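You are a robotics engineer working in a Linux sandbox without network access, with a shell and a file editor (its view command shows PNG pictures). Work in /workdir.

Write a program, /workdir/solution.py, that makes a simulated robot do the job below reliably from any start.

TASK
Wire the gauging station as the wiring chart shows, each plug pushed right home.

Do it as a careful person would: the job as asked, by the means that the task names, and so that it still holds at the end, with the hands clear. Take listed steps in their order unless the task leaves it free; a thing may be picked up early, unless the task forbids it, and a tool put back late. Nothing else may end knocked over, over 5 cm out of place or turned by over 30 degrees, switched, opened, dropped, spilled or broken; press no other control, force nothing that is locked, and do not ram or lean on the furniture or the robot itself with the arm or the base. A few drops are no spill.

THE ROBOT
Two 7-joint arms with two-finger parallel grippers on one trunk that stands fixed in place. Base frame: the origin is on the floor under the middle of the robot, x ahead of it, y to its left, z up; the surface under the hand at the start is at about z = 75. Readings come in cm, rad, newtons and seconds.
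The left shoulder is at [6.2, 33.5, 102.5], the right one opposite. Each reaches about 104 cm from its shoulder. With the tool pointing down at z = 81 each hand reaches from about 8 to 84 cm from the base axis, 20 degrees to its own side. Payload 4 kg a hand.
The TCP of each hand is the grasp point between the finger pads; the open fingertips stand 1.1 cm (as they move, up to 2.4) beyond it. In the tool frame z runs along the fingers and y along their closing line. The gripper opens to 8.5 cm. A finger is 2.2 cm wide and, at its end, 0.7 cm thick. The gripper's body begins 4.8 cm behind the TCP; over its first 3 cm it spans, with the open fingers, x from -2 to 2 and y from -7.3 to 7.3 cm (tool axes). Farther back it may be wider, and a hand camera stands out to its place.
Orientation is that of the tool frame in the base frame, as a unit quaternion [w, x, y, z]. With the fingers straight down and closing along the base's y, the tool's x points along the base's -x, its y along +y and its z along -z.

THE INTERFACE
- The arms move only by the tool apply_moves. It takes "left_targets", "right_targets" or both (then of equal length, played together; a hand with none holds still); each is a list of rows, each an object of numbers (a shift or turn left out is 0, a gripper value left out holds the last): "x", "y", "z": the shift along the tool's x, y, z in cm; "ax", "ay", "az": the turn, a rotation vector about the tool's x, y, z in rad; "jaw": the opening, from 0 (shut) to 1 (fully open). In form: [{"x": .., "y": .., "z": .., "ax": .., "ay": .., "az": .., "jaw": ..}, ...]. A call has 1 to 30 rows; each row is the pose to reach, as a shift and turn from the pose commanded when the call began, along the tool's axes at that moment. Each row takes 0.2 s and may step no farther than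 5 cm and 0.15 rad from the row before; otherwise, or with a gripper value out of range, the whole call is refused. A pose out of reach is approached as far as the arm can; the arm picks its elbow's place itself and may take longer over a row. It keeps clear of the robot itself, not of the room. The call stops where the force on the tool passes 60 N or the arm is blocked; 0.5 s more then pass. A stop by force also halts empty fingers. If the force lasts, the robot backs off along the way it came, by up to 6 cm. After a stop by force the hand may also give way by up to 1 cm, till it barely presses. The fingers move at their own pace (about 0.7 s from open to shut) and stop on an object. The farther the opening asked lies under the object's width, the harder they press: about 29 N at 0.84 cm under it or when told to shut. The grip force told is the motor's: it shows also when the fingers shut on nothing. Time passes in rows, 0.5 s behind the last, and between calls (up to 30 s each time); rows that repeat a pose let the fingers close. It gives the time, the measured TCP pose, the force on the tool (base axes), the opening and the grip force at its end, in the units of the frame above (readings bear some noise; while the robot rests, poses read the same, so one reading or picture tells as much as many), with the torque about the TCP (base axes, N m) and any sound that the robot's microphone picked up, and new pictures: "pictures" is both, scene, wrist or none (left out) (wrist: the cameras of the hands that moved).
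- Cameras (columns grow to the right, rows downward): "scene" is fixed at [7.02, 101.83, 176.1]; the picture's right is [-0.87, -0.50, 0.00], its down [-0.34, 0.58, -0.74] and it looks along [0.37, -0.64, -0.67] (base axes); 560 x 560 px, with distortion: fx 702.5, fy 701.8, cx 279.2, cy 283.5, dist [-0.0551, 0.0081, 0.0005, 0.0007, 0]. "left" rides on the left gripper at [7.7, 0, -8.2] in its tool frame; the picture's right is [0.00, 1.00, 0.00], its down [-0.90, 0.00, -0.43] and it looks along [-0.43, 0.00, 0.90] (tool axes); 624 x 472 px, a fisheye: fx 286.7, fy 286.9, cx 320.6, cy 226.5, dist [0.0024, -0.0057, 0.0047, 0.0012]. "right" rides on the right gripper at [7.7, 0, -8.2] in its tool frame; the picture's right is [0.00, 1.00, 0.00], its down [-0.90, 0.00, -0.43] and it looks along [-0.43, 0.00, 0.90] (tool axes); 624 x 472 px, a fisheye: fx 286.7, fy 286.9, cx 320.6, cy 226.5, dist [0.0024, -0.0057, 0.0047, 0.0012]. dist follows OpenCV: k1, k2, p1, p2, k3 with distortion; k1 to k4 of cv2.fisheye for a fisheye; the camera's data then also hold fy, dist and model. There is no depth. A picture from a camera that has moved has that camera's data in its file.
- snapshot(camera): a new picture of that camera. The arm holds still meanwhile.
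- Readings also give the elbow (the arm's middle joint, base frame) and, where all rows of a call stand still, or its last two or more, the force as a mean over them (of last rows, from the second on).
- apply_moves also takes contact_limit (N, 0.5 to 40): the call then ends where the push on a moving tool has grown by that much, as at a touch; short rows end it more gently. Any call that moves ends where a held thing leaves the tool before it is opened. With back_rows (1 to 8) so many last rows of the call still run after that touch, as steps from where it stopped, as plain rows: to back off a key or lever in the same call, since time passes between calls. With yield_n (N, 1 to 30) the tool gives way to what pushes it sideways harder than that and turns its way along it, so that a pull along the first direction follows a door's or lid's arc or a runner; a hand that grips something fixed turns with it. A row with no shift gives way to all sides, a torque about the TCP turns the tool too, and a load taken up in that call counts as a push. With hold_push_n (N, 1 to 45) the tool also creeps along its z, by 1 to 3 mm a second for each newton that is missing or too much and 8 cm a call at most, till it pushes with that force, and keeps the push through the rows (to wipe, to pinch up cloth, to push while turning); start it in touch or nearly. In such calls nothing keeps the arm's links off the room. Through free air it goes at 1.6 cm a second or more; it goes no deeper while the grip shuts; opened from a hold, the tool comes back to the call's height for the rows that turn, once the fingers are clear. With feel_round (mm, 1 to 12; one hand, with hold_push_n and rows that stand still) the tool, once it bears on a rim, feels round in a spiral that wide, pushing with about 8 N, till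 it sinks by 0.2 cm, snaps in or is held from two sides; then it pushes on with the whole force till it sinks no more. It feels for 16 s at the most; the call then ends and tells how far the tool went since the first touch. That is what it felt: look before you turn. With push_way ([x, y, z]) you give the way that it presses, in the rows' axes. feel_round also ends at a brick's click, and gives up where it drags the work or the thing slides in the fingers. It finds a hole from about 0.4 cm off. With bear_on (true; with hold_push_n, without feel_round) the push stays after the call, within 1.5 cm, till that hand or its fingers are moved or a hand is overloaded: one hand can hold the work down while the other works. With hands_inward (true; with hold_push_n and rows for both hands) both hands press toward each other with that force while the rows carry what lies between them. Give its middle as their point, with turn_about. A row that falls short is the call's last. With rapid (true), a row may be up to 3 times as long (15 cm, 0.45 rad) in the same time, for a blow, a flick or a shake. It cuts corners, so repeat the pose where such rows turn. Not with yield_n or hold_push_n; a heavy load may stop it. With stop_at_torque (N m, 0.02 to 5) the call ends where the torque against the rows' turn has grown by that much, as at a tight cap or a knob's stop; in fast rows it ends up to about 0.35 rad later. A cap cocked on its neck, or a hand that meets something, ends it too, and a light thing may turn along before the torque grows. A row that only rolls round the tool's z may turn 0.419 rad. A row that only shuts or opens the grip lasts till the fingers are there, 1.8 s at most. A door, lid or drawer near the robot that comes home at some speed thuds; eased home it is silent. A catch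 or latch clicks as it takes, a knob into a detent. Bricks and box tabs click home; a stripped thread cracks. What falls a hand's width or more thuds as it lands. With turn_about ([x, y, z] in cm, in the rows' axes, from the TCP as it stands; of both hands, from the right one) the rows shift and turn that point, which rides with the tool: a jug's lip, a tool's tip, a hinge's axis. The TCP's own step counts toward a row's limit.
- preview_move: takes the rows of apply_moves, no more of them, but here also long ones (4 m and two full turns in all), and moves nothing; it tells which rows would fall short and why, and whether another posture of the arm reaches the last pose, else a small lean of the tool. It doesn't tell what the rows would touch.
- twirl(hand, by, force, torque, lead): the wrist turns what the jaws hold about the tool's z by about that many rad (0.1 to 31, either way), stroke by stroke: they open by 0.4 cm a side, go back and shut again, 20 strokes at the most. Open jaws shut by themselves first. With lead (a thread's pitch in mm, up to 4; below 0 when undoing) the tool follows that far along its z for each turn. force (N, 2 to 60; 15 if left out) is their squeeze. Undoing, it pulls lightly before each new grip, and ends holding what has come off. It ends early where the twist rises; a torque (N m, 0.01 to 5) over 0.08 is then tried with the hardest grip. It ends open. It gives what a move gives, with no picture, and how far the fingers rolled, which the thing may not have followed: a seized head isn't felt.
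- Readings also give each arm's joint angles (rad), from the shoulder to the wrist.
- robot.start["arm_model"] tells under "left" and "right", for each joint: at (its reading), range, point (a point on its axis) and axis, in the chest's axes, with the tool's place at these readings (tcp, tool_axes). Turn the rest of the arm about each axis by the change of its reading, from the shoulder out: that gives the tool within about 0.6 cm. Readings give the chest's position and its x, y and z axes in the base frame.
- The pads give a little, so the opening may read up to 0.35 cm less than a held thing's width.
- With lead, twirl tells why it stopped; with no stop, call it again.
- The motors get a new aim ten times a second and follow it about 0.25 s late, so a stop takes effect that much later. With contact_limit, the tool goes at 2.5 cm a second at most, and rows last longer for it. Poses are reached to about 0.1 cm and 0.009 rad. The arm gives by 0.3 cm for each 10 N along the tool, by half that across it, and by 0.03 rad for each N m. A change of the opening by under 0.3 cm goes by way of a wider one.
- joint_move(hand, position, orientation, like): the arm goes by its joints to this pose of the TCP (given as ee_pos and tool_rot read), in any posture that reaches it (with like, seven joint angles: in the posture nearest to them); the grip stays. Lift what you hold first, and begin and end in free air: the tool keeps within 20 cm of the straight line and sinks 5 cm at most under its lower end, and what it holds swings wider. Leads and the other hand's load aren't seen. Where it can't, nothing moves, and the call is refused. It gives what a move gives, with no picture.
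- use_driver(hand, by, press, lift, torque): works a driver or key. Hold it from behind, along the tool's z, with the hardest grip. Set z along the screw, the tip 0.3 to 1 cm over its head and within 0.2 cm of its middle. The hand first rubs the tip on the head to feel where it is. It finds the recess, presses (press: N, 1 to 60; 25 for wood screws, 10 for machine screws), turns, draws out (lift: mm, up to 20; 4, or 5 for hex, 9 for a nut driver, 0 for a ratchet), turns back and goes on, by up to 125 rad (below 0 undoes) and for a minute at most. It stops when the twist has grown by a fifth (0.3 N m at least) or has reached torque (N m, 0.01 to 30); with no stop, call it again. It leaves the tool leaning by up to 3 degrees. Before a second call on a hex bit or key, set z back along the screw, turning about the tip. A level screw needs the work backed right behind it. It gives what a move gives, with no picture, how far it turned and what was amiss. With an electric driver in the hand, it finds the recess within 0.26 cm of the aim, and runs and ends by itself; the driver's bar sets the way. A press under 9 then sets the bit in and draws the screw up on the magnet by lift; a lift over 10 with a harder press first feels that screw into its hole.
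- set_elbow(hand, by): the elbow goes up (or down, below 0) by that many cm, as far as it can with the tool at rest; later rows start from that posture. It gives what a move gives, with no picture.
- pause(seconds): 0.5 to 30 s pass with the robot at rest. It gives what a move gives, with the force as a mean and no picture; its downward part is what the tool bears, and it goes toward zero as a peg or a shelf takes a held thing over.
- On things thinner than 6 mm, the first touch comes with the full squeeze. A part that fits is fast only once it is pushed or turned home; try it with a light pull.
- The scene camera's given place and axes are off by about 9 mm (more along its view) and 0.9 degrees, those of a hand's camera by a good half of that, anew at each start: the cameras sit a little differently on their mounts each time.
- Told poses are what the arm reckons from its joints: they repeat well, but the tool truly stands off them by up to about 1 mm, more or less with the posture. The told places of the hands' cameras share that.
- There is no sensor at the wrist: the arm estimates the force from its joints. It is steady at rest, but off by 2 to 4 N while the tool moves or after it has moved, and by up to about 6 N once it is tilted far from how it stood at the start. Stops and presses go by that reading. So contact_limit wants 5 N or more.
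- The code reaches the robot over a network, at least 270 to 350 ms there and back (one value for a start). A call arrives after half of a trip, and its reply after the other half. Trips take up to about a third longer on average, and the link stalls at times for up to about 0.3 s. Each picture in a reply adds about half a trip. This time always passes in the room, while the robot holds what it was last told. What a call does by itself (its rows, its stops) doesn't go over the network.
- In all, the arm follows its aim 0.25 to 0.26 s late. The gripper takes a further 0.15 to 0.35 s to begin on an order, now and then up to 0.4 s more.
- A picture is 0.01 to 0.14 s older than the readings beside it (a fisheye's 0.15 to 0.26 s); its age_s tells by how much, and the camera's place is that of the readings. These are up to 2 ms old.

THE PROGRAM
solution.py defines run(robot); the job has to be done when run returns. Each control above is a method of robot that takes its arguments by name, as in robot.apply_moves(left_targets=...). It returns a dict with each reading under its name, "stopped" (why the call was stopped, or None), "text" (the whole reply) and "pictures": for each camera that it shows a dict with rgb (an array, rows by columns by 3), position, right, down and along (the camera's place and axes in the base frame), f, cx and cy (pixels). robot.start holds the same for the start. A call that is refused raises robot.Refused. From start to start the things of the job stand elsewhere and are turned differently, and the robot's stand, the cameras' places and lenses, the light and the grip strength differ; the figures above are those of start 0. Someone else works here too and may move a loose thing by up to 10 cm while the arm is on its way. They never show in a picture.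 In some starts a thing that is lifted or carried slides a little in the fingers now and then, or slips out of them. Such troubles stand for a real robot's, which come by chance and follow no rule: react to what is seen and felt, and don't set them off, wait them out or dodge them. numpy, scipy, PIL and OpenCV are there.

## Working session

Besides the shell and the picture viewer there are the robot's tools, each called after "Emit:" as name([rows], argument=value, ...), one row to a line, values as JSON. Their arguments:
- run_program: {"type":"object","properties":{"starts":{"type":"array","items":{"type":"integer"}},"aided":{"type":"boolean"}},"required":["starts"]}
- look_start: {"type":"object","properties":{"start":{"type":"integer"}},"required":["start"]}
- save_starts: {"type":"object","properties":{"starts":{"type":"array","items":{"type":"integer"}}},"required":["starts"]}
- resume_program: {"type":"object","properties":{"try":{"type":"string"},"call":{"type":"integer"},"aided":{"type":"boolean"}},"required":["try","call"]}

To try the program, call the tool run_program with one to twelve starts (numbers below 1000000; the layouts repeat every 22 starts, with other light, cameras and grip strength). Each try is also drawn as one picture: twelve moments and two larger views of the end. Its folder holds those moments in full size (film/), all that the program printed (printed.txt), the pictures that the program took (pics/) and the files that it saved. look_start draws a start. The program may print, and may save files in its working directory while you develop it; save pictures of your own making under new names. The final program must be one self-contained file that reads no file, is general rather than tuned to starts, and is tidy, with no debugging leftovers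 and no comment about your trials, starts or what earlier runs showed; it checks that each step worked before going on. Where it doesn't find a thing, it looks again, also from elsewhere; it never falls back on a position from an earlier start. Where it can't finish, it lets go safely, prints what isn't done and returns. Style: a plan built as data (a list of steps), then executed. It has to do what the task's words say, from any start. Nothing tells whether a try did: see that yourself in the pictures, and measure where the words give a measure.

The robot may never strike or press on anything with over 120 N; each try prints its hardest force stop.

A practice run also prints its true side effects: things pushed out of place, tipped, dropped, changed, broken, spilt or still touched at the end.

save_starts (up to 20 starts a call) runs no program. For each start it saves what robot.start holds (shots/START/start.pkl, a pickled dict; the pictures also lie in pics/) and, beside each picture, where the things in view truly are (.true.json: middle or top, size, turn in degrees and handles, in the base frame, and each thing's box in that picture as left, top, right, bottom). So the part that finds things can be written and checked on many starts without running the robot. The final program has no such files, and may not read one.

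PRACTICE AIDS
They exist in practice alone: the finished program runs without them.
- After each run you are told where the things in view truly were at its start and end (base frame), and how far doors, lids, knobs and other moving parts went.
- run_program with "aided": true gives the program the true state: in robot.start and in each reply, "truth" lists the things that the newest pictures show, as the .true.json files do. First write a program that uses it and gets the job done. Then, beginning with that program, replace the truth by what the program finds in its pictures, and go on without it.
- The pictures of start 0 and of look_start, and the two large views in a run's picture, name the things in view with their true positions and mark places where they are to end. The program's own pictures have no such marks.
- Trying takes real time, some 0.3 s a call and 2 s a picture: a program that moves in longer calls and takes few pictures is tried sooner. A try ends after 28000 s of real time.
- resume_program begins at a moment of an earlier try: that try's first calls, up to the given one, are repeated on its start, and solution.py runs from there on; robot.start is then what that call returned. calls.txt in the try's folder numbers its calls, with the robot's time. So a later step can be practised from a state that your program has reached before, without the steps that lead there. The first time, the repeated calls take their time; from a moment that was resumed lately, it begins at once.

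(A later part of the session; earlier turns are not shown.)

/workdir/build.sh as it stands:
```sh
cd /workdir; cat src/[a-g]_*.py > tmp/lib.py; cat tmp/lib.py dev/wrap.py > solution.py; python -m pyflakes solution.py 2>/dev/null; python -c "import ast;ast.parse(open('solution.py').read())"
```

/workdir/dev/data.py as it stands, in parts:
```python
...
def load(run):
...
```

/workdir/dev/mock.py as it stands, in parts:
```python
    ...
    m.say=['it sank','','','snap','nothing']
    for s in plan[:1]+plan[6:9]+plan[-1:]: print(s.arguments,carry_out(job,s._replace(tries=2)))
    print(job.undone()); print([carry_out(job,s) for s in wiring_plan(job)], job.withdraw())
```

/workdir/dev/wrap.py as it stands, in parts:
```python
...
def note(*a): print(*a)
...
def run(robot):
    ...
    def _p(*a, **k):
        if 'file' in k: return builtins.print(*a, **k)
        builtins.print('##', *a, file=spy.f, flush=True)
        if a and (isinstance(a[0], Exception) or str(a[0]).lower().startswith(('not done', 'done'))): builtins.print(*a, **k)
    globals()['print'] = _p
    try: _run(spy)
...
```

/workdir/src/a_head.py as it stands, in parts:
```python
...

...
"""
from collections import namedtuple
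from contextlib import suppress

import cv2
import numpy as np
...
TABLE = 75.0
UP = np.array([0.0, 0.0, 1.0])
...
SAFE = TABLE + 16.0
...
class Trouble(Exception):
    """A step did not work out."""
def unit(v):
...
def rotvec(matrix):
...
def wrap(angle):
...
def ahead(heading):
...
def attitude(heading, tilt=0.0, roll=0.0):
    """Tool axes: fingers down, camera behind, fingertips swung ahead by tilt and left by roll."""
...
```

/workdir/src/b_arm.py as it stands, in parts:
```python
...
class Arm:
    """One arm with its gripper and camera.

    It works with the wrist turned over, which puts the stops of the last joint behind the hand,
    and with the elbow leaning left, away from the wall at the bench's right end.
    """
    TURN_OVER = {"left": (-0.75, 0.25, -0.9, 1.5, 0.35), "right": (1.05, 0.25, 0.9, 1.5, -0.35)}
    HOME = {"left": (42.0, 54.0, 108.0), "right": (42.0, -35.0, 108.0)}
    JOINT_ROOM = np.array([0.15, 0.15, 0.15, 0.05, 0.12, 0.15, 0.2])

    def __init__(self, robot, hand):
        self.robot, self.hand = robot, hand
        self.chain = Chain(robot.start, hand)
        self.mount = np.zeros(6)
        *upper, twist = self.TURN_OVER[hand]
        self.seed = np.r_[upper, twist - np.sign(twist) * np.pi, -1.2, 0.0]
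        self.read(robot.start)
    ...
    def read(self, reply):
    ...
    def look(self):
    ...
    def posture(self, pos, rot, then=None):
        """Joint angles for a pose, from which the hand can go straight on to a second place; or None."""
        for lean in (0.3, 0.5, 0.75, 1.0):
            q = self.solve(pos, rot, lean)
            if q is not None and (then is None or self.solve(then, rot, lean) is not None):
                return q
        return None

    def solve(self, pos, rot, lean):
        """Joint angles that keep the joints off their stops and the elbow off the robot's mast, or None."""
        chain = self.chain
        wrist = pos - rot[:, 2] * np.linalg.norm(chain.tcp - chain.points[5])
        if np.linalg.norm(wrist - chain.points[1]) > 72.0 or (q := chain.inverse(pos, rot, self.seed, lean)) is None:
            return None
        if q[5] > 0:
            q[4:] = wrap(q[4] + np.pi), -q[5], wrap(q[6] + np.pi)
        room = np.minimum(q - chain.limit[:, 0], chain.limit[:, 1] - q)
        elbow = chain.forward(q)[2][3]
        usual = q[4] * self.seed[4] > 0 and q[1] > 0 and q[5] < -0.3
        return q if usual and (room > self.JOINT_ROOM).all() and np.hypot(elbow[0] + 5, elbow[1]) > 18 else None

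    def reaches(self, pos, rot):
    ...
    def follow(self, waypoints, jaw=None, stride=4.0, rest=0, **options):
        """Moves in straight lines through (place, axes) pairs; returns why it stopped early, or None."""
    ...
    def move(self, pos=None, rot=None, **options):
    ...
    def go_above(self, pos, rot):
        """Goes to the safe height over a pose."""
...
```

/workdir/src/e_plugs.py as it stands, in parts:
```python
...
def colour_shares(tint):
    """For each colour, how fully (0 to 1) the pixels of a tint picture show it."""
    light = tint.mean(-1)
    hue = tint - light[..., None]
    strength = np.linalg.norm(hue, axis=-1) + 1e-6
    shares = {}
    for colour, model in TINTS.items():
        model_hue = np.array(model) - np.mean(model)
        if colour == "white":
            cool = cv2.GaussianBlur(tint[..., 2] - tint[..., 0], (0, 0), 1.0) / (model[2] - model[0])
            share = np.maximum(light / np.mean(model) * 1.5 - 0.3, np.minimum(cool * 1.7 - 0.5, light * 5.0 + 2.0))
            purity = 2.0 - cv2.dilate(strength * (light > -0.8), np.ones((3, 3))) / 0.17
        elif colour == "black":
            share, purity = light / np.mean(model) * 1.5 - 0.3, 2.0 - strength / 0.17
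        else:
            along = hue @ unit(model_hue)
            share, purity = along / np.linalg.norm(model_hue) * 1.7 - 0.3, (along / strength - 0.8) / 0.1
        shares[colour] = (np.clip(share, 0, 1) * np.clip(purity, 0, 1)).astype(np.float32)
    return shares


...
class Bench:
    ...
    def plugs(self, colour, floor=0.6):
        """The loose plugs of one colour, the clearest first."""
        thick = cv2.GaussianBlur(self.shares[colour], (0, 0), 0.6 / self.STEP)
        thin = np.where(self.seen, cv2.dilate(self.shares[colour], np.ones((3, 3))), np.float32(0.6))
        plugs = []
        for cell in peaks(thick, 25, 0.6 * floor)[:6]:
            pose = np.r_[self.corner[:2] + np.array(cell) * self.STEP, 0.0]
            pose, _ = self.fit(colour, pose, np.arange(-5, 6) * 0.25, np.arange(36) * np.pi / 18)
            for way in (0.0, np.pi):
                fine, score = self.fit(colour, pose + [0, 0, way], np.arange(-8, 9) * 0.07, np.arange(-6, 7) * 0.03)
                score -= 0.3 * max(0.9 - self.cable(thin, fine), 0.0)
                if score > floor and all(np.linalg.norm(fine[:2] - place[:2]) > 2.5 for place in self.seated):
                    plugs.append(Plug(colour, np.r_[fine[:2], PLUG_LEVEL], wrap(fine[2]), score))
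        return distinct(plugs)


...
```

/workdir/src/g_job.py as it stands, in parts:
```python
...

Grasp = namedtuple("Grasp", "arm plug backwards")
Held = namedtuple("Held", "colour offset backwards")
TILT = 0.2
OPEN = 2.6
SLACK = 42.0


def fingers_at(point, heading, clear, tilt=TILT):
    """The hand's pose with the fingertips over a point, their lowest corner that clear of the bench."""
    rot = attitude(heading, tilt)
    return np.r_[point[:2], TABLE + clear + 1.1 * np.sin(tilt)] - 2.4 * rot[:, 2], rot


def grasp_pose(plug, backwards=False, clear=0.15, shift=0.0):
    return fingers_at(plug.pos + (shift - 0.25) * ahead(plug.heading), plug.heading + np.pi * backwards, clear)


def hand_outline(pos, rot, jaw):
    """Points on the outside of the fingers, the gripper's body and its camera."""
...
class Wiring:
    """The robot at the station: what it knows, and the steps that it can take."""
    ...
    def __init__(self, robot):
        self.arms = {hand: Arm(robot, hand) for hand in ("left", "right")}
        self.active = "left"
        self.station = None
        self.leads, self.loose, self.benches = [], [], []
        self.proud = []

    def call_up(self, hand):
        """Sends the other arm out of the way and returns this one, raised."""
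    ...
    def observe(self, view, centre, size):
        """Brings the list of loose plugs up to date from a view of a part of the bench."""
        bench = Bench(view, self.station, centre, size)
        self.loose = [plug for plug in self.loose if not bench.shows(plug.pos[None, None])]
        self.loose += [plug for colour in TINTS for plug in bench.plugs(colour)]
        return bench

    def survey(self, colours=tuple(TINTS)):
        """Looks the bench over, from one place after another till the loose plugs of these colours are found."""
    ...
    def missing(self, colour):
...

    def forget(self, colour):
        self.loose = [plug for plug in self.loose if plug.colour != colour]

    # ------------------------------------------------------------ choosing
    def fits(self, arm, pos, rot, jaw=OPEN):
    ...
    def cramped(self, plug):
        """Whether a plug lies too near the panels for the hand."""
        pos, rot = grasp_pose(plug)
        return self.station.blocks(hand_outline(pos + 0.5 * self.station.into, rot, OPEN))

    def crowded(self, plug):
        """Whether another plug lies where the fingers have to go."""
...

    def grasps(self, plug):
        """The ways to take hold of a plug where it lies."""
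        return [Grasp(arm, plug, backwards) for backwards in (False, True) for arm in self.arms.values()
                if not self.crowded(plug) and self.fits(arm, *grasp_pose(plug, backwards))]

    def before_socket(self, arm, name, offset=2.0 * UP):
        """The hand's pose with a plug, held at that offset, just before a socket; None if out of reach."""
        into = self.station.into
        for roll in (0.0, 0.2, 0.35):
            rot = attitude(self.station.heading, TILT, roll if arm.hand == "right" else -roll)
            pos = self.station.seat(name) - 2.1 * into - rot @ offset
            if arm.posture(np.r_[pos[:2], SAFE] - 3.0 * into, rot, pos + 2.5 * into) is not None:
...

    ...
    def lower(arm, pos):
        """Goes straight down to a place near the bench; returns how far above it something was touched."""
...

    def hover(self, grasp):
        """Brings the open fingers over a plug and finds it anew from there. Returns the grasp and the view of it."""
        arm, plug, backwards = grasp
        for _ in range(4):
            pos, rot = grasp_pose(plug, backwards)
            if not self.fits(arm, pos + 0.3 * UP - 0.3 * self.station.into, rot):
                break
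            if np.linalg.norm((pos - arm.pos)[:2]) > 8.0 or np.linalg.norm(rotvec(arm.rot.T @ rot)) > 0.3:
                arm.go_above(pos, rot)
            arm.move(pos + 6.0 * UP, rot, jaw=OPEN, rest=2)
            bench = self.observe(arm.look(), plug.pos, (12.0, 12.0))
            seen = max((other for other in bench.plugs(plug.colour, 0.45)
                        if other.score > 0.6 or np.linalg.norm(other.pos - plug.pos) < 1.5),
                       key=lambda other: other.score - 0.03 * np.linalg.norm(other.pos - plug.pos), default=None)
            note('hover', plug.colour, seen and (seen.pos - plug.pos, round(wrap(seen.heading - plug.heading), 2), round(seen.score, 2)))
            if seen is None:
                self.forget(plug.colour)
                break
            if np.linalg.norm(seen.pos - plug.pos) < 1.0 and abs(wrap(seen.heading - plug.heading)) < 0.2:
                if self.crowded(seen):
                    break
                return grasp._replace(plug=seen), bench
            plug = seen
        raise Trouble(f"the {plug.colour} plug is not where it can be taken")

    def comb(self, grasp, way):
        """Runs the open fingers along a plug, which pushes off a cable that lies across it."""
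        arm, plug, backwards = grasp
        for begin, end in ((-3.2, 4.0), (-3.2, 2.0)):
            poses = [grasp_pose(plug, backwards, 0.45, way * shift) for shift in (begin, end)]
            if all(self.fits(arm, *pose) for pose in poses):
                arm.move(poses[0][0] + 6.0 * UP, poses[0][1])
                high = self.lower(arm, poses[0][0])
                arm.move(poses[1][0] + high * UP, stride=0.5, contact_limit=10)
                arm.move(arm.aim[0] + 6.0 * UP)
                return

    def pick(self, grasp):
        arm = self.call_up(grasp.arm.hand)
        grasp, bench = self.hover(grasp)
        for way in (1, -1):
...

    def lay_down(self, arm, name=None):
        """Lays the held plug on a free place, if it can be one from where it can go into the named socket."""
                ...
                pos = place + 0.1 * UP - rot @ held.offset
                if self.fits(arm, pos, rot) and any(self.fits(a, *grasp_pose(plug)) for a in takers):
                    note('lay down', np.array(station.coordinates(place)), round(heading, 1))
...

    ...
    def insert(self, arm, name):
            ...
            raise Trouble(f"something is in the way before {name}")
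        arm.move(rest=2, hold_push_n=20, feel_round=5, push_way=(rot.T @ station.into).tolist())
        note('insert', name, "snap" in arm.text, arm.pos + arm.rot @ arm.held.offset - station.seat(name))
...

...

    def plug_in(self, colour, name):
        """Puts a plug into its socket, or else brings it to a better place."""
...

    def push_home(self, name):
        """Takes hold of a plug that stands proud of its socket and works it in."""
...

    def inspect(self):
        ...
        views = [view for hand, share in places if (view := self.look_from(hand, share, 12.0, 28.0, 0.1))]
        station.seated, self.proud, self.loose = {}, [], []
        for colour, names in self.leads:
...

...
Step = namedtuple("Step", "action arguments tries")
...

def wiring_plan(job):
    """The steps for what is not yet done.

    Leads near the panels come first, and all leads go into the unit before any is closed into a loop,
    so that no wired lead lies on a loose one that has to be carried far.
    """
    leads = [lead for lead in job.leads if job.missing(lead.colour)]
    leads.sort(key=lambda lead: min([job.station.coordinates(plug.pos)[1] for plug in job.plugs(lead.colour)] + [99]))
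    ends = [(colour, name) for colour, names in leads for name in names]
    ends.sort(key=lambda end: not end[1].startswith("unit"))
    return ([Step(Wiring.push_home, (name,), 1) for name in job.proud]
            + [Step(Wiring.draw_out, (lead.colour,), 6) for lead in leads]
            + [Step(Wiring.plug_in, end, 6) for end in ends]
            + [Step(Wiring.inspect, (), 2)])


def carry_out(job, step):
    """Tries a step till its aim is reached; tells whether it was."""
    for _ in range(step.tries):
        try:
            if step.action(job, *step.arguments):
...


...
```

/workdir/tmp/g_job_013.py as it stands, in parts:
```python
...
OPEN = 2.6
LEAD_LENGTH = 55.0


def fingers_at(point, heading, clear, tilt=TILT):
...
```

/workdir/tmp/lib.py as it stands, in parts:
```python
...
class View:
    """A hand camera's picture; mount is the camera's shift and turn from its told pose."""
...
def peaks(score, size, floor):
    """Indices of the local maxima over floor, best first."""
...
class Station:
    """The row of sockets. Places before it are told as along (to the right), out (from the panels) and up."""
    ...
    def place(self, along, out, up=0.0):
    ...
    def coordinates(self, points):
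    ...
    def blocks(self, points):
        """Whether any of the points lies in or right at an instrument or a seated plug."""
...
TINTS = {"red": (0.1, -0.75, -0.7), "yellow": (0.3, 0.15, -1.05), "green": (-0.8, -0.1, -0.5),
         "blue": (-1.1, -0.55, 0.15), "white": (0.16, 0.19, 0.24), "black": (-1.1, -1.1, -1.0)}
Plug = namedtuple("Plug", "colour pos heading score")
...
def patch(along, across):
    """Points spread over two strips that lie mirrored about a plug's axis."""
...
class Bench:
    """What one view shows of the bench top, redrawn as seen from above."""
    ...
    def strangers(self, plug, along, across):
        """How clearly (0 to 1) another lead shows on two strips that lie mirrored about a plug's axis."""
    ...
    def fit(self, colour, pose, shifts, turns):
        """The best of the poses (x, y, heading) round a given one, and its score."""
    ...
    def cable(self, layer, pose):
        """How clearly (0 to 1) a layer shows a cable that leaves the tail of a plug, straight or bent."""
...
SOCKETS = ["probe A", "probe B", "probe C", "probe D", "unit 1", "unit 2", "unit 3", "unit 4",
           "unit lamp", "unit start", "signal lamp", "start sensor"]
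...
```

```bash
cd /workdir && cp src/g_job.py tmp/g_job_014.py && python - <<'E'
import re
def sub(path, old, new, n=1):
    s=open(path).read(); assert s.count(old)>=1, old; assert n!=1 or s.count(old)==1, ('many',old); open(path,'w').write(s.replace(old,new))
B='src/b_arm.py'; G='src/g_job.py'
sub(B,'''    and with the elbow leaning left, away from the wall at the bench's right end.
''','''    and with the elbow leaning left, away from the wall at the bench's right end.
    It keeps to a span of y where it cannot meet the other arm at its home.
''')
sub(B,'''    JOINT_ROOM =''','''    SPAN = {"left": (-22.0, 70.0), "right": (-64.0, 30.0)}
    JOINT_ROOM =''')
sub(B,'''        for lean in (0.3, 0.5, 0.75, 1.0):
''','''        if not self.SPAN[self.hand][0] < pos[1] < self.SPAN[self.hand][1]:
            return None
        for lean in (0.3, 0.5, 0.75, 1.0, 0.1, -0.2):
''')
sub(B,'''keep the joints off their stops and the elbow off the robot's mast, or None."""''','''keep the joints off their stops and the elbow off the mast and the wall, or None."""''')
sub(B,'''        return q if usual and (room > self.JOINT_ROOM).all() and np.hypot(elbow[0] + 5, elbow[1]) > 18 else None
''','''        free = np.hypot(elbow[0] + 5, elbow[1]) > 18 and (lean > 0.2 or elbow[1] > -40)
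        return q if usual and free and (room > self.JOINT_ROOM).all() else None
''')

sub(G,'''Grasp = namedtuple("Grasp", "arm plug backwards")
''','')
sub(G,'''def fingers_at(point, heading, clear, tilt=TILT):
    """The hand's pose with the fingertips over a point, their lowest corner that clear of the bench."""
    rot = attitude(heading, tilt)
    return np.r_[point[:2], TABLE + clear + 1.1 * np.sin(tilt)] - 2.4 * rot[:, 2], rot


def grasp_pose(plug, backwards=False, clear=0.15, shift=0.0):
    return fingers_at(plug.pos + (shift - 0.25) * ahead(plug.heading), plug.heading + np.pi * backwards, clear)
''','''def fingers_at(point, rot, clear):
    """The hand's pose with the fingertips over a point, their lowest corner that clear of the bench."""
    corner = 1.1 * abs(rot[2, 0]) + (OPEN / 2 + 0.5) * abs(rot[2, 1])
    return np.r_[point[:2], TABLE + clear + corner] - 2.4 * rot[:, 2], rot


class Grasp(namedtuple("Grasp", "arm plug backwards roll", defaults=(False, 0.0))):
    """A way to take hold of a lying plug."""

    def pose(self, clear=0.15, shift=0.0):
        rot = attitude(self.plug.heading + np.pi * self.backwards, TILT, self.roll)
        return fingers_at(self.plug.pos + (shift - 0.25) * ahead(self.plug.heading), rot, clear)
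''')
sub(G,'''        self.leads, self.loose, self.benches = [], [], []
        self.proud = []
''','''        self.leads, self.loose, self.refuted, self.benches, self.proud = [], [], [], [], []
''')
sub(G,'''        self.loose += [plug for colour in TINTS for plug in bench.plugs(colour)]
        return bench
''','''        self.loose += [plug for colour in TINTS for plug in bench.plugs(colour) if self.credible(plug)]
        return bench

    def credible(self, plug):
        """Whether a plug lies within its lead's length, and is no faint likeness that a closer look has refuted."""
        anchor = self.anchor(plug.colour)
        if anchor is not None and np.linalg.norm(plug.pos - anchor) > LEAD_LENGTH + 4.0:
            return False
        return plug.score > 0.78 or not any(other.colour == plug.colour and np.linalg.norm(other.pos - plug.pos) < 1.5
                                            for other in self.refuted)
''')
sub(G,'''SLACK = 42.0
''','''LEAD_LENGTH = 55.0
SLACK = 42.0
''')
sub(G,'''        pos, rot = grasp_pose(plug)
        return self.station.blocks''','''        pos, rot = Grasp(None, plug).pose()
        return self.station.blocks''')
sub(G,'''        """The ways to take hold of a plug where it lies."""
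        return [Grasp(arm, plug, backwards) for backwards in (False, True) for arm in self.arms.values()
                if not self.crowded(plug) and self.fits(arm, *grasp_pose(plug, backwards))]
''','''        """The ways to take hold of a plug where it lies, the best first."""
        arms = sorted(self.arms.values(), key=lambda arm: arm.hand != hand)
        ways = (Grasp(arm, plug, backwards, roll) for backwards in (False, True)
                for roll in (0.0, 0.1, -0.1, 0.17, -0.17) for arm in arms)
        return [] if self.crowded(plug) else [grasp for grasp in ways if self.fits(grasp.arm, *grasp.pose())]
''')
sub(G,'def grasps(self, plug):','def grasps(self, plug, hand):')
s=open(G).read()
a=s.index('    def hover(self, grasp):'); b=s.index('    def lay_down(self')
s=s[:a]+'''    def hover(self, grasp):
        """Brings the open fingers over a plug and finds it anew from there. Returns the grasp and the view of it."""
        arm, plug = grasp.arm, grasp.plug
        for _ in range(4):
            pos, rot = grasp._replace(plug=plug).pose()
            if self.station.blocks(hand_outline(pos + 0.3 * UP - 0.3 * self.station.into, rot, OPEN)):
                break
            if np.linalg.norm((pos - arm.pos)[:2]) > 8.0 or np.linalg.norm(rotvec(arm.rot.T @ rot)) > 0.3:
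                arm.go_above(pos, rot)
            arm.move(pos + 6.0 * UP, rot, jaw=OPEN, rest=2)
            bench = self.observe(arm.look(), plug.pos, (12.0, 12.0))
            seen = max((other for other in bench.plugs(plug.colour, 0.45)
                        if other.score > 0.6 or np.linalg.norm(other.pos - plug.pos) < 1.5),
                       key=lambda other: other.score - 0.03 * np.linalg.norm(other.pos - plug.pos), default=None)
            note('hover', plug.colour, seen and (seen.pos - plug.pos, round(wrap(seen.heading - plug.heading), 2), round(seen.score, 2)))
            if seen is None:
                self.refuted.append(plug)
                self.forget(plug.colour)
                break
            if np.linalg.norm(seen.pos - plug.pos) < 1.0 and abs(wrap(seen.heading - plug.heading)) < 0.2:
                if self.crowded(seen):
                    break
                return grasp._replace(plug=seen), bench
            plug = seen
        raise Trouble(f"the {plug.colour} plug is not where it can be taken")

    def comb(self, grasp, way):
        """Runs the open fingers along a plug, which pushes off a cable that lies across it."""
        arm = grasp.arm
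        for begin, end in ((-3.2, 4.0), (-3.2, 2.0)):
            poses = [grasp.pose(0.45 - abs(grasp.roll), way * shift) for shift in (begin, end)]
            if not any(self.station.blocks(hand_outline(*pose, OPEN)) for pose in poses):
                arm.move(poses[0][0] + 6.0 * UP, poses[0][1])
                high = self.lower(arm, poses[0][0])
                note('comb', way, round(high, 2))
                arm.move(poses[1][0] + high * UP, stride=0.5, contact_limit=10)
                arm.move(arm.aim[0] + 6.0 * UP)
                return

    def grip(self, grasp, bench):
        """Shuts the fingers on a plug, over any cable beside it; tells whether they got it and nothing else."""
        arm, plug = grasp.arm, grasp.plug
        clear = 0.45 if not grasp.roll and bench.strangers(plug, (-1.6, 1.2), (0.9, 1.4)) > 0.85 else 0.15
        pos, rot = grasp.pose(clear)
        arm.move(pos + 5.0 * UP, rot)
        if clear + self.lower(arm, pos) < 0.75:
            arm.move(jaw=0.0, rest=3)
        note('grip', grasp.backwards, grasp.roll, clear, round(arm.pos[2] - pos[2], 2), arm.width)
        if 1.25 < arm.width < 1.52:
            arm.held = Held(plug.colour, arm.rot.T @ (plug.pos - arm.pos) * [1, 0, 1], grasp.backwards)
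            return True
        arm.move(jaw=OPEN, rest=3)
        arm.move(pos + 6.0 * UP, stride=1.5)
        return False

    def pick(self, grasp):
        """Clears a plug of cables, takes it and lifts it."""
        arm, colour = self.call_up(grasp.arm.hand), grasp.plug.colour
        for attempt, way in enumerate((1, -1, 1, -1)):
            grasp, bench = self.hover(grasp)
            covered = bench.strangers(grasp.plug, (-1.5, 1.5), (0.0, 0.3)) > 0.5
            if (attempt > 1 or not covered) and self.grip(grasp, bench):
                break
            self.comb(grasp, way)
        self.forget(colour, grasp.plug.pos)
        if arm.held is None:
            raise Trouble(f"the fingers did not get the {colour} plug alone")
        (pos, rot), anchor = arm.aim, self.anchor(colour)
        lifted = np.r_[pos[:2], SAFE]
        if anchor is not None and np.linalg.norm(lifted - anchor) > SLACK:
            lifted += unit((anchor - lifted) * [1, 1, 0]) * (np.linalg.norm(lifted - anchor) - SLACK)
        arm.follow([(pos + 2.5 * UP, rot), (lifted, rot)], stride=2.0)
        self.check_hold(arm)

    @staticmethod
    def check_hold(arm):
        if not 1.2 < arm.width < 1.6:
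            raise Trouble(f"the {arm.held.colour} plug slipped out of the fingers")

    def tow(self, arm):
        """Pulls a lead to the right and up by its held plug, which draws it out from under the wired ones."""
        station = self.station
        pos = station.place(station.length + 13.0, np.clip(station.coordinates(arm.pos)[1] + 4.0, 14.0, 28.0), 40.0)
        for rot in (attitude(station.heading - 1.2, tilt, roll) for roll in (0.0, -0.3) for tilt in (TILT, 0.6)):
            if not arm.held.backwards and arm.posture(pos, rot) is not None:
                self.forget(arm.held.colour)
                arm.move(np.r_[pos[:2], SAFE + 6.0], stride=1.5, contact_limit=12) or arm.move(pos, rot, stride=1.5, contact_limit=12)
                note('tow', np.array(station.coordinates(arm.pos)), arm.force)
                return self.check_hold(arm)

    def rake(self, plug):
        """Draws a plug away from the panels with the fingertips: from behind it, or else from on top."""
        station, rot = self.station, attitude(self.station.heading, 0.25)
        along, out, _ = station.coordinates(plug.pos)
        arms = sorted(self.arms.values(), key=lambda arm: (arm.hand == "left") != (plug.pos[1] > 0))
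        for start, shift, arm in product((out - 3.0, out - 2.2, 1.45), (0.0, -1.0, 1.0, -2.0, 2.0), arms):
            pos, _ = fingers_at(station.place(along + shift, start), rot, 0.45)
            if out - 3.1 < start and out < 24.0 and self.fits(arm, pos, rot, 1.2):
                self.call_up(arm.hand).go_above(pos, rot)
                arm.move(pos + 8.0 * UP, jaw=1.2, rest=3)
                high = self.lower(arm, pos)
                note('rake', plug.colour, np.array([along, out, wrap(plug.heading - station.heading), start, shift, high]))
                bearing = dict(hold_push_n=5, push_way=(rot.T @ -UP).tolist()) if high else dict(contact_limit=12)
                arm.move(arm.aim[0] - max(9.5 - out, 5.0) * station.into, stride=0.4, **bearing)
                arm.move(arm.aim[0] + 0.3 * station.into + 7.0 * UP, jaw=OPEN, stride=2.0, rest=2)
                self.forget(plug.colour, plug.pos)
                self.observe(arm.look(), arm.pos, (12.0, 12.0))
                return
        raise Trouble(f"the {plug.colour} plug lies where the fingers cannot get at it")

'''+s[b:]
open(G,'w').write(s)
sub(G,'''    def forget(self, colour):
        self.loose = [plug for plug in self.loose if plug.colour != colour]
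''','''    def forget(self, colour, place=None):
        """Forgets where the plugs of a colour lie: the one at a place, or both."""
        self.loose = [plug for plug in self.loose
                      if plug.colour != colour or place is not None and np.linalg.norm(plug.pos - place) > 2.0]
''')
sub(G,'any(self.fits(a, *grasp_pose(plug)) for a in takers)','any(self.fits(a, *Grasp(a, plug).pose()) for a in takers)')
sub(G,'hold_push_n=20, feel_round','hold_push_n=25, feel_round')
s=open(G).read()
a=s.index('    def plug_in(self'); b=s.index('    def push_home(self')
s=s[:a]+'''    def plug_in(self, colour, name, other):
        """Puts a plug into the named socket, or else brings it to a better place. The lead's other socket is other."""
        station = self.station
        if name in station.seated:
            return True
        self.survey([colour])
        way = np.sign(SOCKETS.index(other) - SOCKETS.index(name)) * station.right
        plugs = sorted(self.plugs(colour), key=lambda plug: plug.pos @ way)
        note(colour, name, [(np.r_[station.coordinates(p.pos)[:2], p.heading, p.score]) for p in plugs])
        if not plugs:
            raise Trouble(f"no loose {colour} plug is in sight")
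        grasps = self.grasps(plugs[0], "left" if plugs[0].pos[1] + station.sockets[name][1] > 0 else "right")
        if not grasps:
            self.rake(plugs[0])
            return False
        direct = next((grasp for grasp in grasps if not grasp.backwards and self.before_socket(grasp.arm, name)), None)
        grasp = direct or grasps[0]
        self.pick(grasp)
        if other not in station.seated and way @ station.right < 0 and self.hemmed_in(plugs[1:], other):
            self.tow(grasp.arm)
        (self.insert if direct else self.lay_down)(grasp.arm, name)
        return direct is not None

'''+s[b:]
a=s.index('def wiring_plan(job):'); b=s.index('def carry_out(')
s=s[:a]+'''def wiring_plan(job):
    """The steps for what is not yet done.

    The probes' leads come first, from the panels outwards, and of each lead the right end:
    in that order few wired leads come to lie on a loose one.
    """
    def rank(lead):
        return (not any(name.startswith("probe") for name in lead.sockets),
                min([job.station.coordinates(plug.pos)[1] for plug in job.plugs(lead.colour)] + [99.0]))

    leads = sorted((lead for lead in job.leads if job.missing(lead.colour)), key=rank)
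    plan = [Step(Wiring.push_home, (name,), 1) for name in job.proud]
    plan += [Step(Wiring.draw_out, (lead.colour,), 6) for lead in leads]
    for colour, names in leads:
        left, right = sorted(names, key=SOCKETS.index)
        plan += [Step(Wiring.plug_in, (colour, *ends), 6) for ends in ((right, left), (left, right), (right, left))]
    return plan + [Step(Wiring.inspect, (), 2)]


'''+s[b:]
open(G,'w').write(s)
sub(G,'''    def before_socket(self''','''    def hemmed_in(self, plugs, name):
        """Whether a lead's left plug has to pass a row of wired sockets to get to its own; so too if it is not seen."""
        places = [self.station.coordinates(self.station.sockets[seated])[0] for seated in self.station.seated]
        begin = self.station.coordinates(plugs[0].pos)[0] if plugs else -np.inf
        return sum(begin < place < self.station.coordinates(self.station.sockets[name])[0] for place in places) > 3

    def before_socket(self''')
sub(G,'station.seated, self.proud, self.loose = {}, [], []','station.seated, self.proud, self.loose, self.refuted = {}, [], [], []')
sub('src/a_head.py','from contextlib import suppress\n','from contextlib import suppress\nfrom itertools import product\n')
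sub('dev/wrap.py',"""        if a and (isinstance(a[0], Exception) or str(a[0]).lower().startswith(('not done', 'done'))): builtins.print(*a, **k)
""","""        if a and (isinstance(a[0], Exception) and str(a[0]) not in told or str(a[0]).lower().startswith(('not done', 'done'))):
            builtins.print(*a, **k); told.add(str(a[0]))
    told = set()
""")
E
sh build.sh; grep -n grasp_pose src/*.py
cat > tmp/cov2.py <<'E'
import sys; sys.path.insert(0,'dev')
from data import *
class Rb: start=pickle.load(open('shots/21/start.pkl','rb'))
J=Wiring(Rb); J.station=Station(np.array([90,30,79.]),np.array([90,-32,79.]))
ys=np.arange(54,-58,-4)
for hd in (0,0.8,-0.8,2.4,-2.4,3.14):
  print('heading',hd)
  for x in (66,54,42,37,33,29):
    s=''
    for y in ys:
        p=Plug('red',np.array([x,y,75.7]),hd,1)
        g=next((g for b in (False,True) for r in (0,.1,-.1,.17,-.17) for a in J.arms.values() if J.fits(a,*(g:=Grasp(a,p,b,r)).pose())),None)
        s+='.' if g is None else ('b' if g.backwards else 'r' if g.roll else '#')
    print('%3d '%x+s)
E
time python tmp/cov2.py
cat > tmp/towtest.py <<'E'
import sys; sys.path.insert(0,'dev')
from data import *
class Rb: start=pickle.load(open('shots/21/start.pkl','rb'))
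a=Arm(Rb,'right')
for fx in (61.5,71.5):
  for Ay in (20,30,40):
    o=[]
    for out in (14,20,28):
        pos=np.array([fx-out,Ay-75.2,115])
        o.append(''.join('Y' if a.posture(pos,attitude(h,t,r)) is not None else '.' for h,t,r in [(-1.2,.2,0),(-1.2,.6,0),(-1.2,.2,-.3),(-1.2,.2,.3),(-1.57,.2,0),(-1.57,.2,-.3),(0,.2,0),(0,.6,0)])+('/Y' if a.posture(pos-[0,0,18],attitude(-1.57,.2)) is not None else '/.'))
    print(fx,Ay,o)
E
python tmp/towtest.py
```

```text
heading 0
 66 ############################
 54 ############################
 42 ############################
 37 #####rr#############rbbrr###
 33 ##rrbbbbr##########rbbbbbr##
 29 #rrbbbbbbr#########rbbbbbbr#
heading 0.8
 66 ############################
 54 ############################
 42 ############################
 37 ############################
 33 ##rrrr#############rrrrr####
 29 rbbbbbrrr##########bbbbrrr##
heading -0.8
 66 ############################
 54 ############################
 42 ############################
 37 ############################
 33 ####rrr#rr##########rrrrrrr#
 29 ###rrbbbrbb#########bbbbbbbb
heading 2.4
 66 ##########bbrrr###########bb
 54 ######rrrr##############rrrr
 42 ############################
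 37 ############################
 33 ############################
 29 ####################r#######
heading -2.4
 66 r############rrrr###########
 54 ############################
 42 ############################
 37 ############################
 33 ############################
 29 ############################
heading 3.14
 66 bbbbr#####rrbbbbbbbbr######r
 54 rr##############rr##########
 42 ############################
 37 ############################
 33 ############################
 29 ############################
61.5 20 ['YYYYY.YY/Y', 'YYYYYYYY/Y', 'YYYYYYYY/Y']
61.5 30 ['YYYYY.YY/Y', 'YYYYY.YY/Y', 'Y..YYYYY/Y']
61.5 40 ['Y..YY.YY/Y', 'Y.YYY.YY/Y', '...Y..Y./Y']
71.5 20 ['YY.YY.YY/Y', 'YYYYY.YY/Y', 'YYYYY.YY/Y']
71.5 30 ['YY.YY.YY/Y', 'YYYYY.YY/Y', 'YYYYY.YY/Y']
71.5 40 ['YY.YY.YY/Y', 'YY.YY.YY/Y', 'Y.YYY.YY/Y']
real	0m23.167s
user	0m22.708s
sys	0m0.119s
```

```bash
cd /workdir && python - <<'E'
def sub(path, old, new):
    s=open(path).read(); assert s.count(old)==1, old; open(path,'w').write(s.replace(old,new))
G='src/g_job.py'
sub(G,'for roll in (0.0, -0.3) for tilt in (TILT, 0.6)):','for tilt, roll in ((TILT, 0.0), (TILT, 0.3), (0.6, 0.0))):')
sub(G,'''arm.move(np.r_[pos[:2], SAFE + 6.0], stride=1.5, contact_limit=12) or arm.move(pos, rot, stride=1.5, contact_limit=12)''','''arm.follow([(pos - 18.0 * UP, arm.aim[1]), (pos, rot)], stride=2.5, contact_limit=12)''')
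E
sh build.sh; sed -i 's/plan\[:1\]+plan\[6:9\]+plan\[-1:\]/plan[:1]+plan[6:9]+plan[18:20]+plan[-1:]/' dev/mock.py; time python dev/mock.py 2>&1 | cut -c1-170 | tail -50
```

```text
  # chart right [Lead(colour='red', sockets=('probe A', 'unit 2')), Lead(colour='yellow', sockets=('probe B', 'unit 4')), Lead(colour='green', sockets=('probe C', 'unit 1
[True, True, True]
[('draw_out', ('yellow',)), ('draw_out', ('blue',)), ('draw_out', ('red',)), ('draw_out', ('green',)), ('draw_out', ('black',)), ('draw_out', ('white',)), ('plug_in', ('y
  # draw out yellow [array([20.37,  2.6 ,  1.54,  0.67]), array([75.37,  2.51, -1.51,  0.61])]
  # rake yellow [20.37  2.6   1.54  1.45  0.    0.  ]
  # draw out yellow [array([20.37,  2.6 ,  1.54,  0.67]), array([75.37,  2.51, -1.51,  0.61])]
  # rake yellow [20.37  2.6   1.54  1.45  0.    0.  ]
('yellow',) False
  # yellow unit 4 [array([75.37,  2.51, -1.51,  0.61]), array([20.37,  2.6 ,  1.54,  0.67])]
  # hover yellow (array([ 0.1 , -0.07,  0.  ]), -0.06, 0.96)
  # grip False 0.0 0.15 0.0 1.4
  # held
  # insert unit 4 False [-2.1   0.01  0.  ]
  # rock [-0. -0.  0.] 0.0 0.0 False [0. 0. 0.]
  # rock [-0. -0.  0.] 0.1 0.0 False [0. 0. 0.]
  # rock [-0. -0.  0.] -0.1 0.0 True [0. 0. 0.]
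('yellow', 'unit 4', 'probe B') True
  # yellow probe B [array([20.37,  2.6 ,  1.54,  0.67])]
  # rake yellow [20.37  2.6   1.54  1.45  0.    0.  ]
  # yellow probe B [array([20.08,  2.54,  1.51,  0.91])]
  # rake yellow [20.08  2.54  1.51  1.45  0.    0.  ]
('yellow', 'probe B', 'unit 4') False
('yellow', 'unit 4', 'probe B') True
  # black start sensor [array([49.81,  6.47, -1.57,  0.93]), array([-5.27,  5.39,  1.51,  0.95])]
  # hover black None
the black plug is not where it can be taken
  # black start sensor [array([49.81,  6.52, -1.6 ,  0.93]), array([-5.26,  5.37,  1.51,  0.96])]
  # hover black None
the black plug is not where it can be taken
('black', 'start sensor', 'unit start') False
  # black unit start [array([-5.26,  5.37,  1.51,  0.96]), array([49.81,  6.52, -1.6 ,  0.93])]
  # hover black None
the black plug is not where it can be taken
  # black unit start [array([-5.26,  5.37,  1.51,  0.96]), array([49.81,  6.52, -1.6 ,  0.93])]
  # hover black None
the black plug is not where it can be taken
('black', 'unit start', 'start sensor') False
  # inspect [] ['start sensor']
() True
['start sensor']
  # rock [-0. -0. -0.] 0.0 0.0 False [0. 0. 0.]
  # rock [-0. -0. -0.] 0.1 0.0 False [0. 0. 0.]
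  # rock [-0. -0. -0.] -0.1 0.0 False [0. 0. 0.]
  # rock [-0. -0. -0.] 0.0 0.08 False [0. 0. 0.]
  # rock [-0. -0. -0.] 0.0 -0.08 True [0. 0. 0.]
  # inspect [] ['start sensor']
[True, True] True
real	0m42.197s
user	0m44.089s
sys	0m1.450s
```

```bash
cd /workdir && cat > tmp/t23.py <<'E'
import sys; sys.path.insert(0,'dev')
from data import *
def raw(b,colour):
    out=[]
    thick = cv2.GaussianBlur(b.shares[colour], (0, 0), 6)
    for cell in peaks(thick, 25, 0.36)[:6]:
        pose = np.r_[b.corner[:2] + np.array(cell) * 0.1, 0.0]
        pose, _ = b.fit(colour, pose, np.arange(-5, 6) * 0.25, np.arange(36) * np.pi / 18)
        f,s=max((b.fit(colour, pose + [0, 0, w], np.arange(-8, 9) * 0.07, np.arange(-6, 7) * 0.03) for w in (0,np.pi)),key=lambda r:r[1])
        if s>0.58: out.append((f,s,[b.cable(np.where(b.seen,np.clip(k*cv2.dilate(b.shares[colour],np.ones((3,3))),0,1),np.float32(.6)),f) for k in (1,3)]))
    return out
for run in (22,25,26,27,29,32,35,37,41,42,43,30):
    L,st,M=load('runs/014_start%d'%run); i=[k for k,p in enumerate(L) if 'survey' in p['name']][:2]
    o=[]
    for k in i:
        p=L[k]; v=View(p,M[p['hand']]); b=Bench(v,st,st.place(st.coordinates(v.pos)[0],16),(22,40))
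        o+=['(%.0f,%.0f) %.2f c%.2f %.2f'%(*st.coordinates(np.r_[f[:2],75])[:2],s,*c) for f,s,c in raw(b,'yellow')]
    print(run,' | '.join(o))
L,st,M=load('runs/014_start22'); p=L[34]; v=View(p,M[p['hand']]); b=Bench(v,st,st.place(st.coordinates(v.pos)[0],16),(22,40)); print(p['name'],raw(b,'yellow'))
E
python tmp/t23.py
```

```text
22 (75,3) 0.81 c0.64 1.00 | (20,2) 0.67 c0.41 0.98 | (20,2) 0.78 c0.43 1.00 | (-23,22) 0.74 c0.36 0.60
25 (67,15) 0.88 c0.72 1.00 | (-23,22) 0.72 c0.53 0.86 | (-23,19) 0.71 c0.67 0.94 | (12,10) 0.82 c0.68 1.00
26 (17,7) 0.78 c0.43 0.97 | (-23,21) 0.70 c0.36 0.64 | (-23,19) 0.68 c0.53 0.99 | (71,1) 0.80 c0.49 1.00
27 (-23,22) 0.72 c0.47 0.78 | (-23,19) 0.70 c0.70 1.00 | (6,9) 0.81 c0.68 1.00 | (59,20) 0.89 c0.80 1.00
29 (5,10) 0.83 c0.70 1.00 | (59,14) 0.87 c0.71 0.99
32 (12,5) 0.73 c0.40 1.00 | (-23,22) 0.69 c0.31 0.41 | (-23,19) 0.65 c0.40 0.77 | (67,3) 0.84 c0.62 1.00
35 (64,5) 0.89 c0.85 1.00 | (11,11) 0.84 c0.50 0.97
37 (3,9) 0.86 c0.62 1.00 | (58,11) 0.84 c0.64 1.00
41 (10,4) 0.82 c0.64 1.00 | (66,4) 0.82 c0.57 1.00
42 (20,3) 0.79 c0.56 1.00 | (-23,19) 0.67 c0.51 0.94 | (-23,22) 0.67 c0.40 0.72 | (75,1) 0.84 c0.45 0.75 | (20,3) 0.72 c0.46 0.99
43 (17,5) 0.77 c0.49 1.00 | (-23,22) 0.73 c0.35 0.54 | (-23,19) 0.71 c0.49 0.97 | (71,13) 0.88 c0.77 1.00
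30 (64,7) 0.84 c0.57 1.00 | (9,5) 0.82 c0.45 1.00
217 survey [(array([66.8 , 15.3 ,  2.24]), 0.71328306, [0.45908308, 0.7571427]), (array([49.94, 62.94,  3.26]), 0.73270905, [0.3506497, 0.5647375]), (array([52.66, 63.34,  0.14]), 0.71416044, [0.4928206, 0.96063614])]
```

```bash
cd /workdir && cat >> tmp/t23.py <<'E'
print()
for run in (22,25,26,27,32,42,43):
    L,st,M=load('runs/014_start%d'%run); i=[k for k,p in enumerate(L) if 'survey' in p['name']][:2]
    o=[]
    for k in i:
        p=L[k]; v=View(p,M[p['hand']]); b=Bench(v,st,st.place(st.coordinates(v.pos)[0],16),(22,40))
        for f,s,c in raw(b,'yellow'):
            u,w=patch((-1.3,1.3),(0,0.35)).T; pts=np.r_[f[:2],75.7]+np.outer(u,ahead(f[2]))+np.outer(w,ahead(f[2]+np.pi/2))
            t=b.read(b.tint,pts[None])[0].mean(0); h=t-t.mean(); m=np.array(TINTS['yellow']); m=m-m.mean()
            o.append('(%.0f) %s %.3f'%(st.coordinates(np.r_[f[:2],75])[0],t,unit(h)@unit(m)))
    print(run,' | '.join(o))
E
python tmp/t23.py | tail -7
```

```text
22 (75) [ 0.23  0.06 -1.53] 1.000 | (20) [ 0.28  0.16 -1.3 ] 1.000 | (20) [ 0.24  0.1  -1.48] 1.000 | (-23) [-0.51 -1.2  -2.09] 0.939
25 (67) [ 0.3   0.14 -1.19] 1.000 | (-23) [-0.56 -1.3  -2.33] 0.947 | (-23) [-0.52 -1.26 -2.36] 0.953 | (12) [ 0.2   0.07 -1.2 ] 1.000
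26 (17) [ 0.21  0.08 -1.37] 1.000 | (-23) [-0.49 -1.17 -1.91] 0.921 | (-23) [-0.48 -1.15 -1.92] 0.927 | (71) [ 0.22  0.06 -1.45] 1.000
27 (-23) [-0.55 -1.26 -2.14] 0.937 | (-23) [-0.6  -1.31 -2.2 ] 0.938 | (6) [ 0.07  0.06 -1.14] 0.996 | (59) [ 0.17  0.01 -1.32] 1.000
32 (12) [ 0.21  0.08 -1.17] 1.000 | (-23) [-0.47 -1.12 -1.88] 0.931 | (-23) [-0.52 -1.15 -1.93] 0.934 | (67) [ 0.31  0.15 -1.37] 1.000
42 (20) [ 0.33  0.19 -1.29] 1.000 | (-23) [-0.45 -1.11 -1.84] 0.923 | (-23) [-0.42 -1.07 -1.77] 0.919 | (75) [ 0.31  0.14 -1.36] 1.000 | (20) [ 0.3   0.18 -1.07] 1.000
43 (17) [ 0.18  0.09 -1.33] 0.999 | (-23) [-0.51 -1.21 -2.06] 0.934 | (-23) [-0.54 -1.24 -2.13] 0.937 | (71) [ 0.28  0.12 -1.31] 1.000
```

```bash
cd /workdir && python - <<'E'
def sub(path, old, new):
    s=open(path).read(); assert s.count(old)==1, old; open(path,'w').write(s.replace(old,new))
P='src/e_plugs.py'
sub(P,'''(along / strength - 0.8) / 0.1
''','''(along / strength - 0.8) / 0.1
        if colour == "yellow":
            purity = np.minimum(purity, (tint[..., 1] + 0.9) / 0.3)
''')
sub(P,'cv2.dilate(self.shares[colour], np.ones((3, 3))), np.float32(0.6))','np.minimum(2.5 * cv2.dilate(self.shares[colour], np.ones((3, 3))), 1), np.float32(0.7))')
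E
sh build.sh; sed -i 's/^data.DBG=.*//; /^for a in \[(22/d' tmp/t22.py; python tmp/t22.py
```

```text
22 r93 y80 y67 g93 b90 w95 k95 r93 y78 g88 g54 b78 w82 w54 k91
25 r90 y88 g96 b89 w95 w59 k96 r94 r84 y82 g94 b86 w86 k93 k89 k47
26 r93 y78 g94 b82 w82 k92 r95 y80 g92 b88 w90 k86
27 r94 y81 g96 b88 w88 w52 k79 r94 y89 g95 b90 w94 k94
29 r94 y83 g96 b88 w88 w48 k95 k51 k49 r94 r45 y87 g96 b89 w91 k91
32 r88 y73 g85 b71 w78 w67 w54 w50 k86 r93 y84 g96 b89 b70 w94 w60 k92
35 r91 y89 g94 b93 b80 w93 k89 k48 k47 r93 r81 y85 g94 g48 b82 w86 w45 k94 k45
37 r96 y86 g93 b86 w90 w49 k91 k91 k54 k47 k46 r93 y84 g95 b89 w96 w52 w46 w45 k94
41 r95 y82 g95 b89 w87 k95 k50 k48 r91 y82 g92 b91 b81 w92 k92 k48
42 r96 y79 g96 b87 w85 k93 k91 r93 y79 y72 g97 b90 w96 w88 k96
43 r94 y77 g92 b79 w86 k93 k88 r92 y88 y47 g96 b91 w92 w49 k97
30 r85 y84 g93 b89 b46 w95 w55 k91 r92 r82 y82 g91 b82 w73 w49 k94
```

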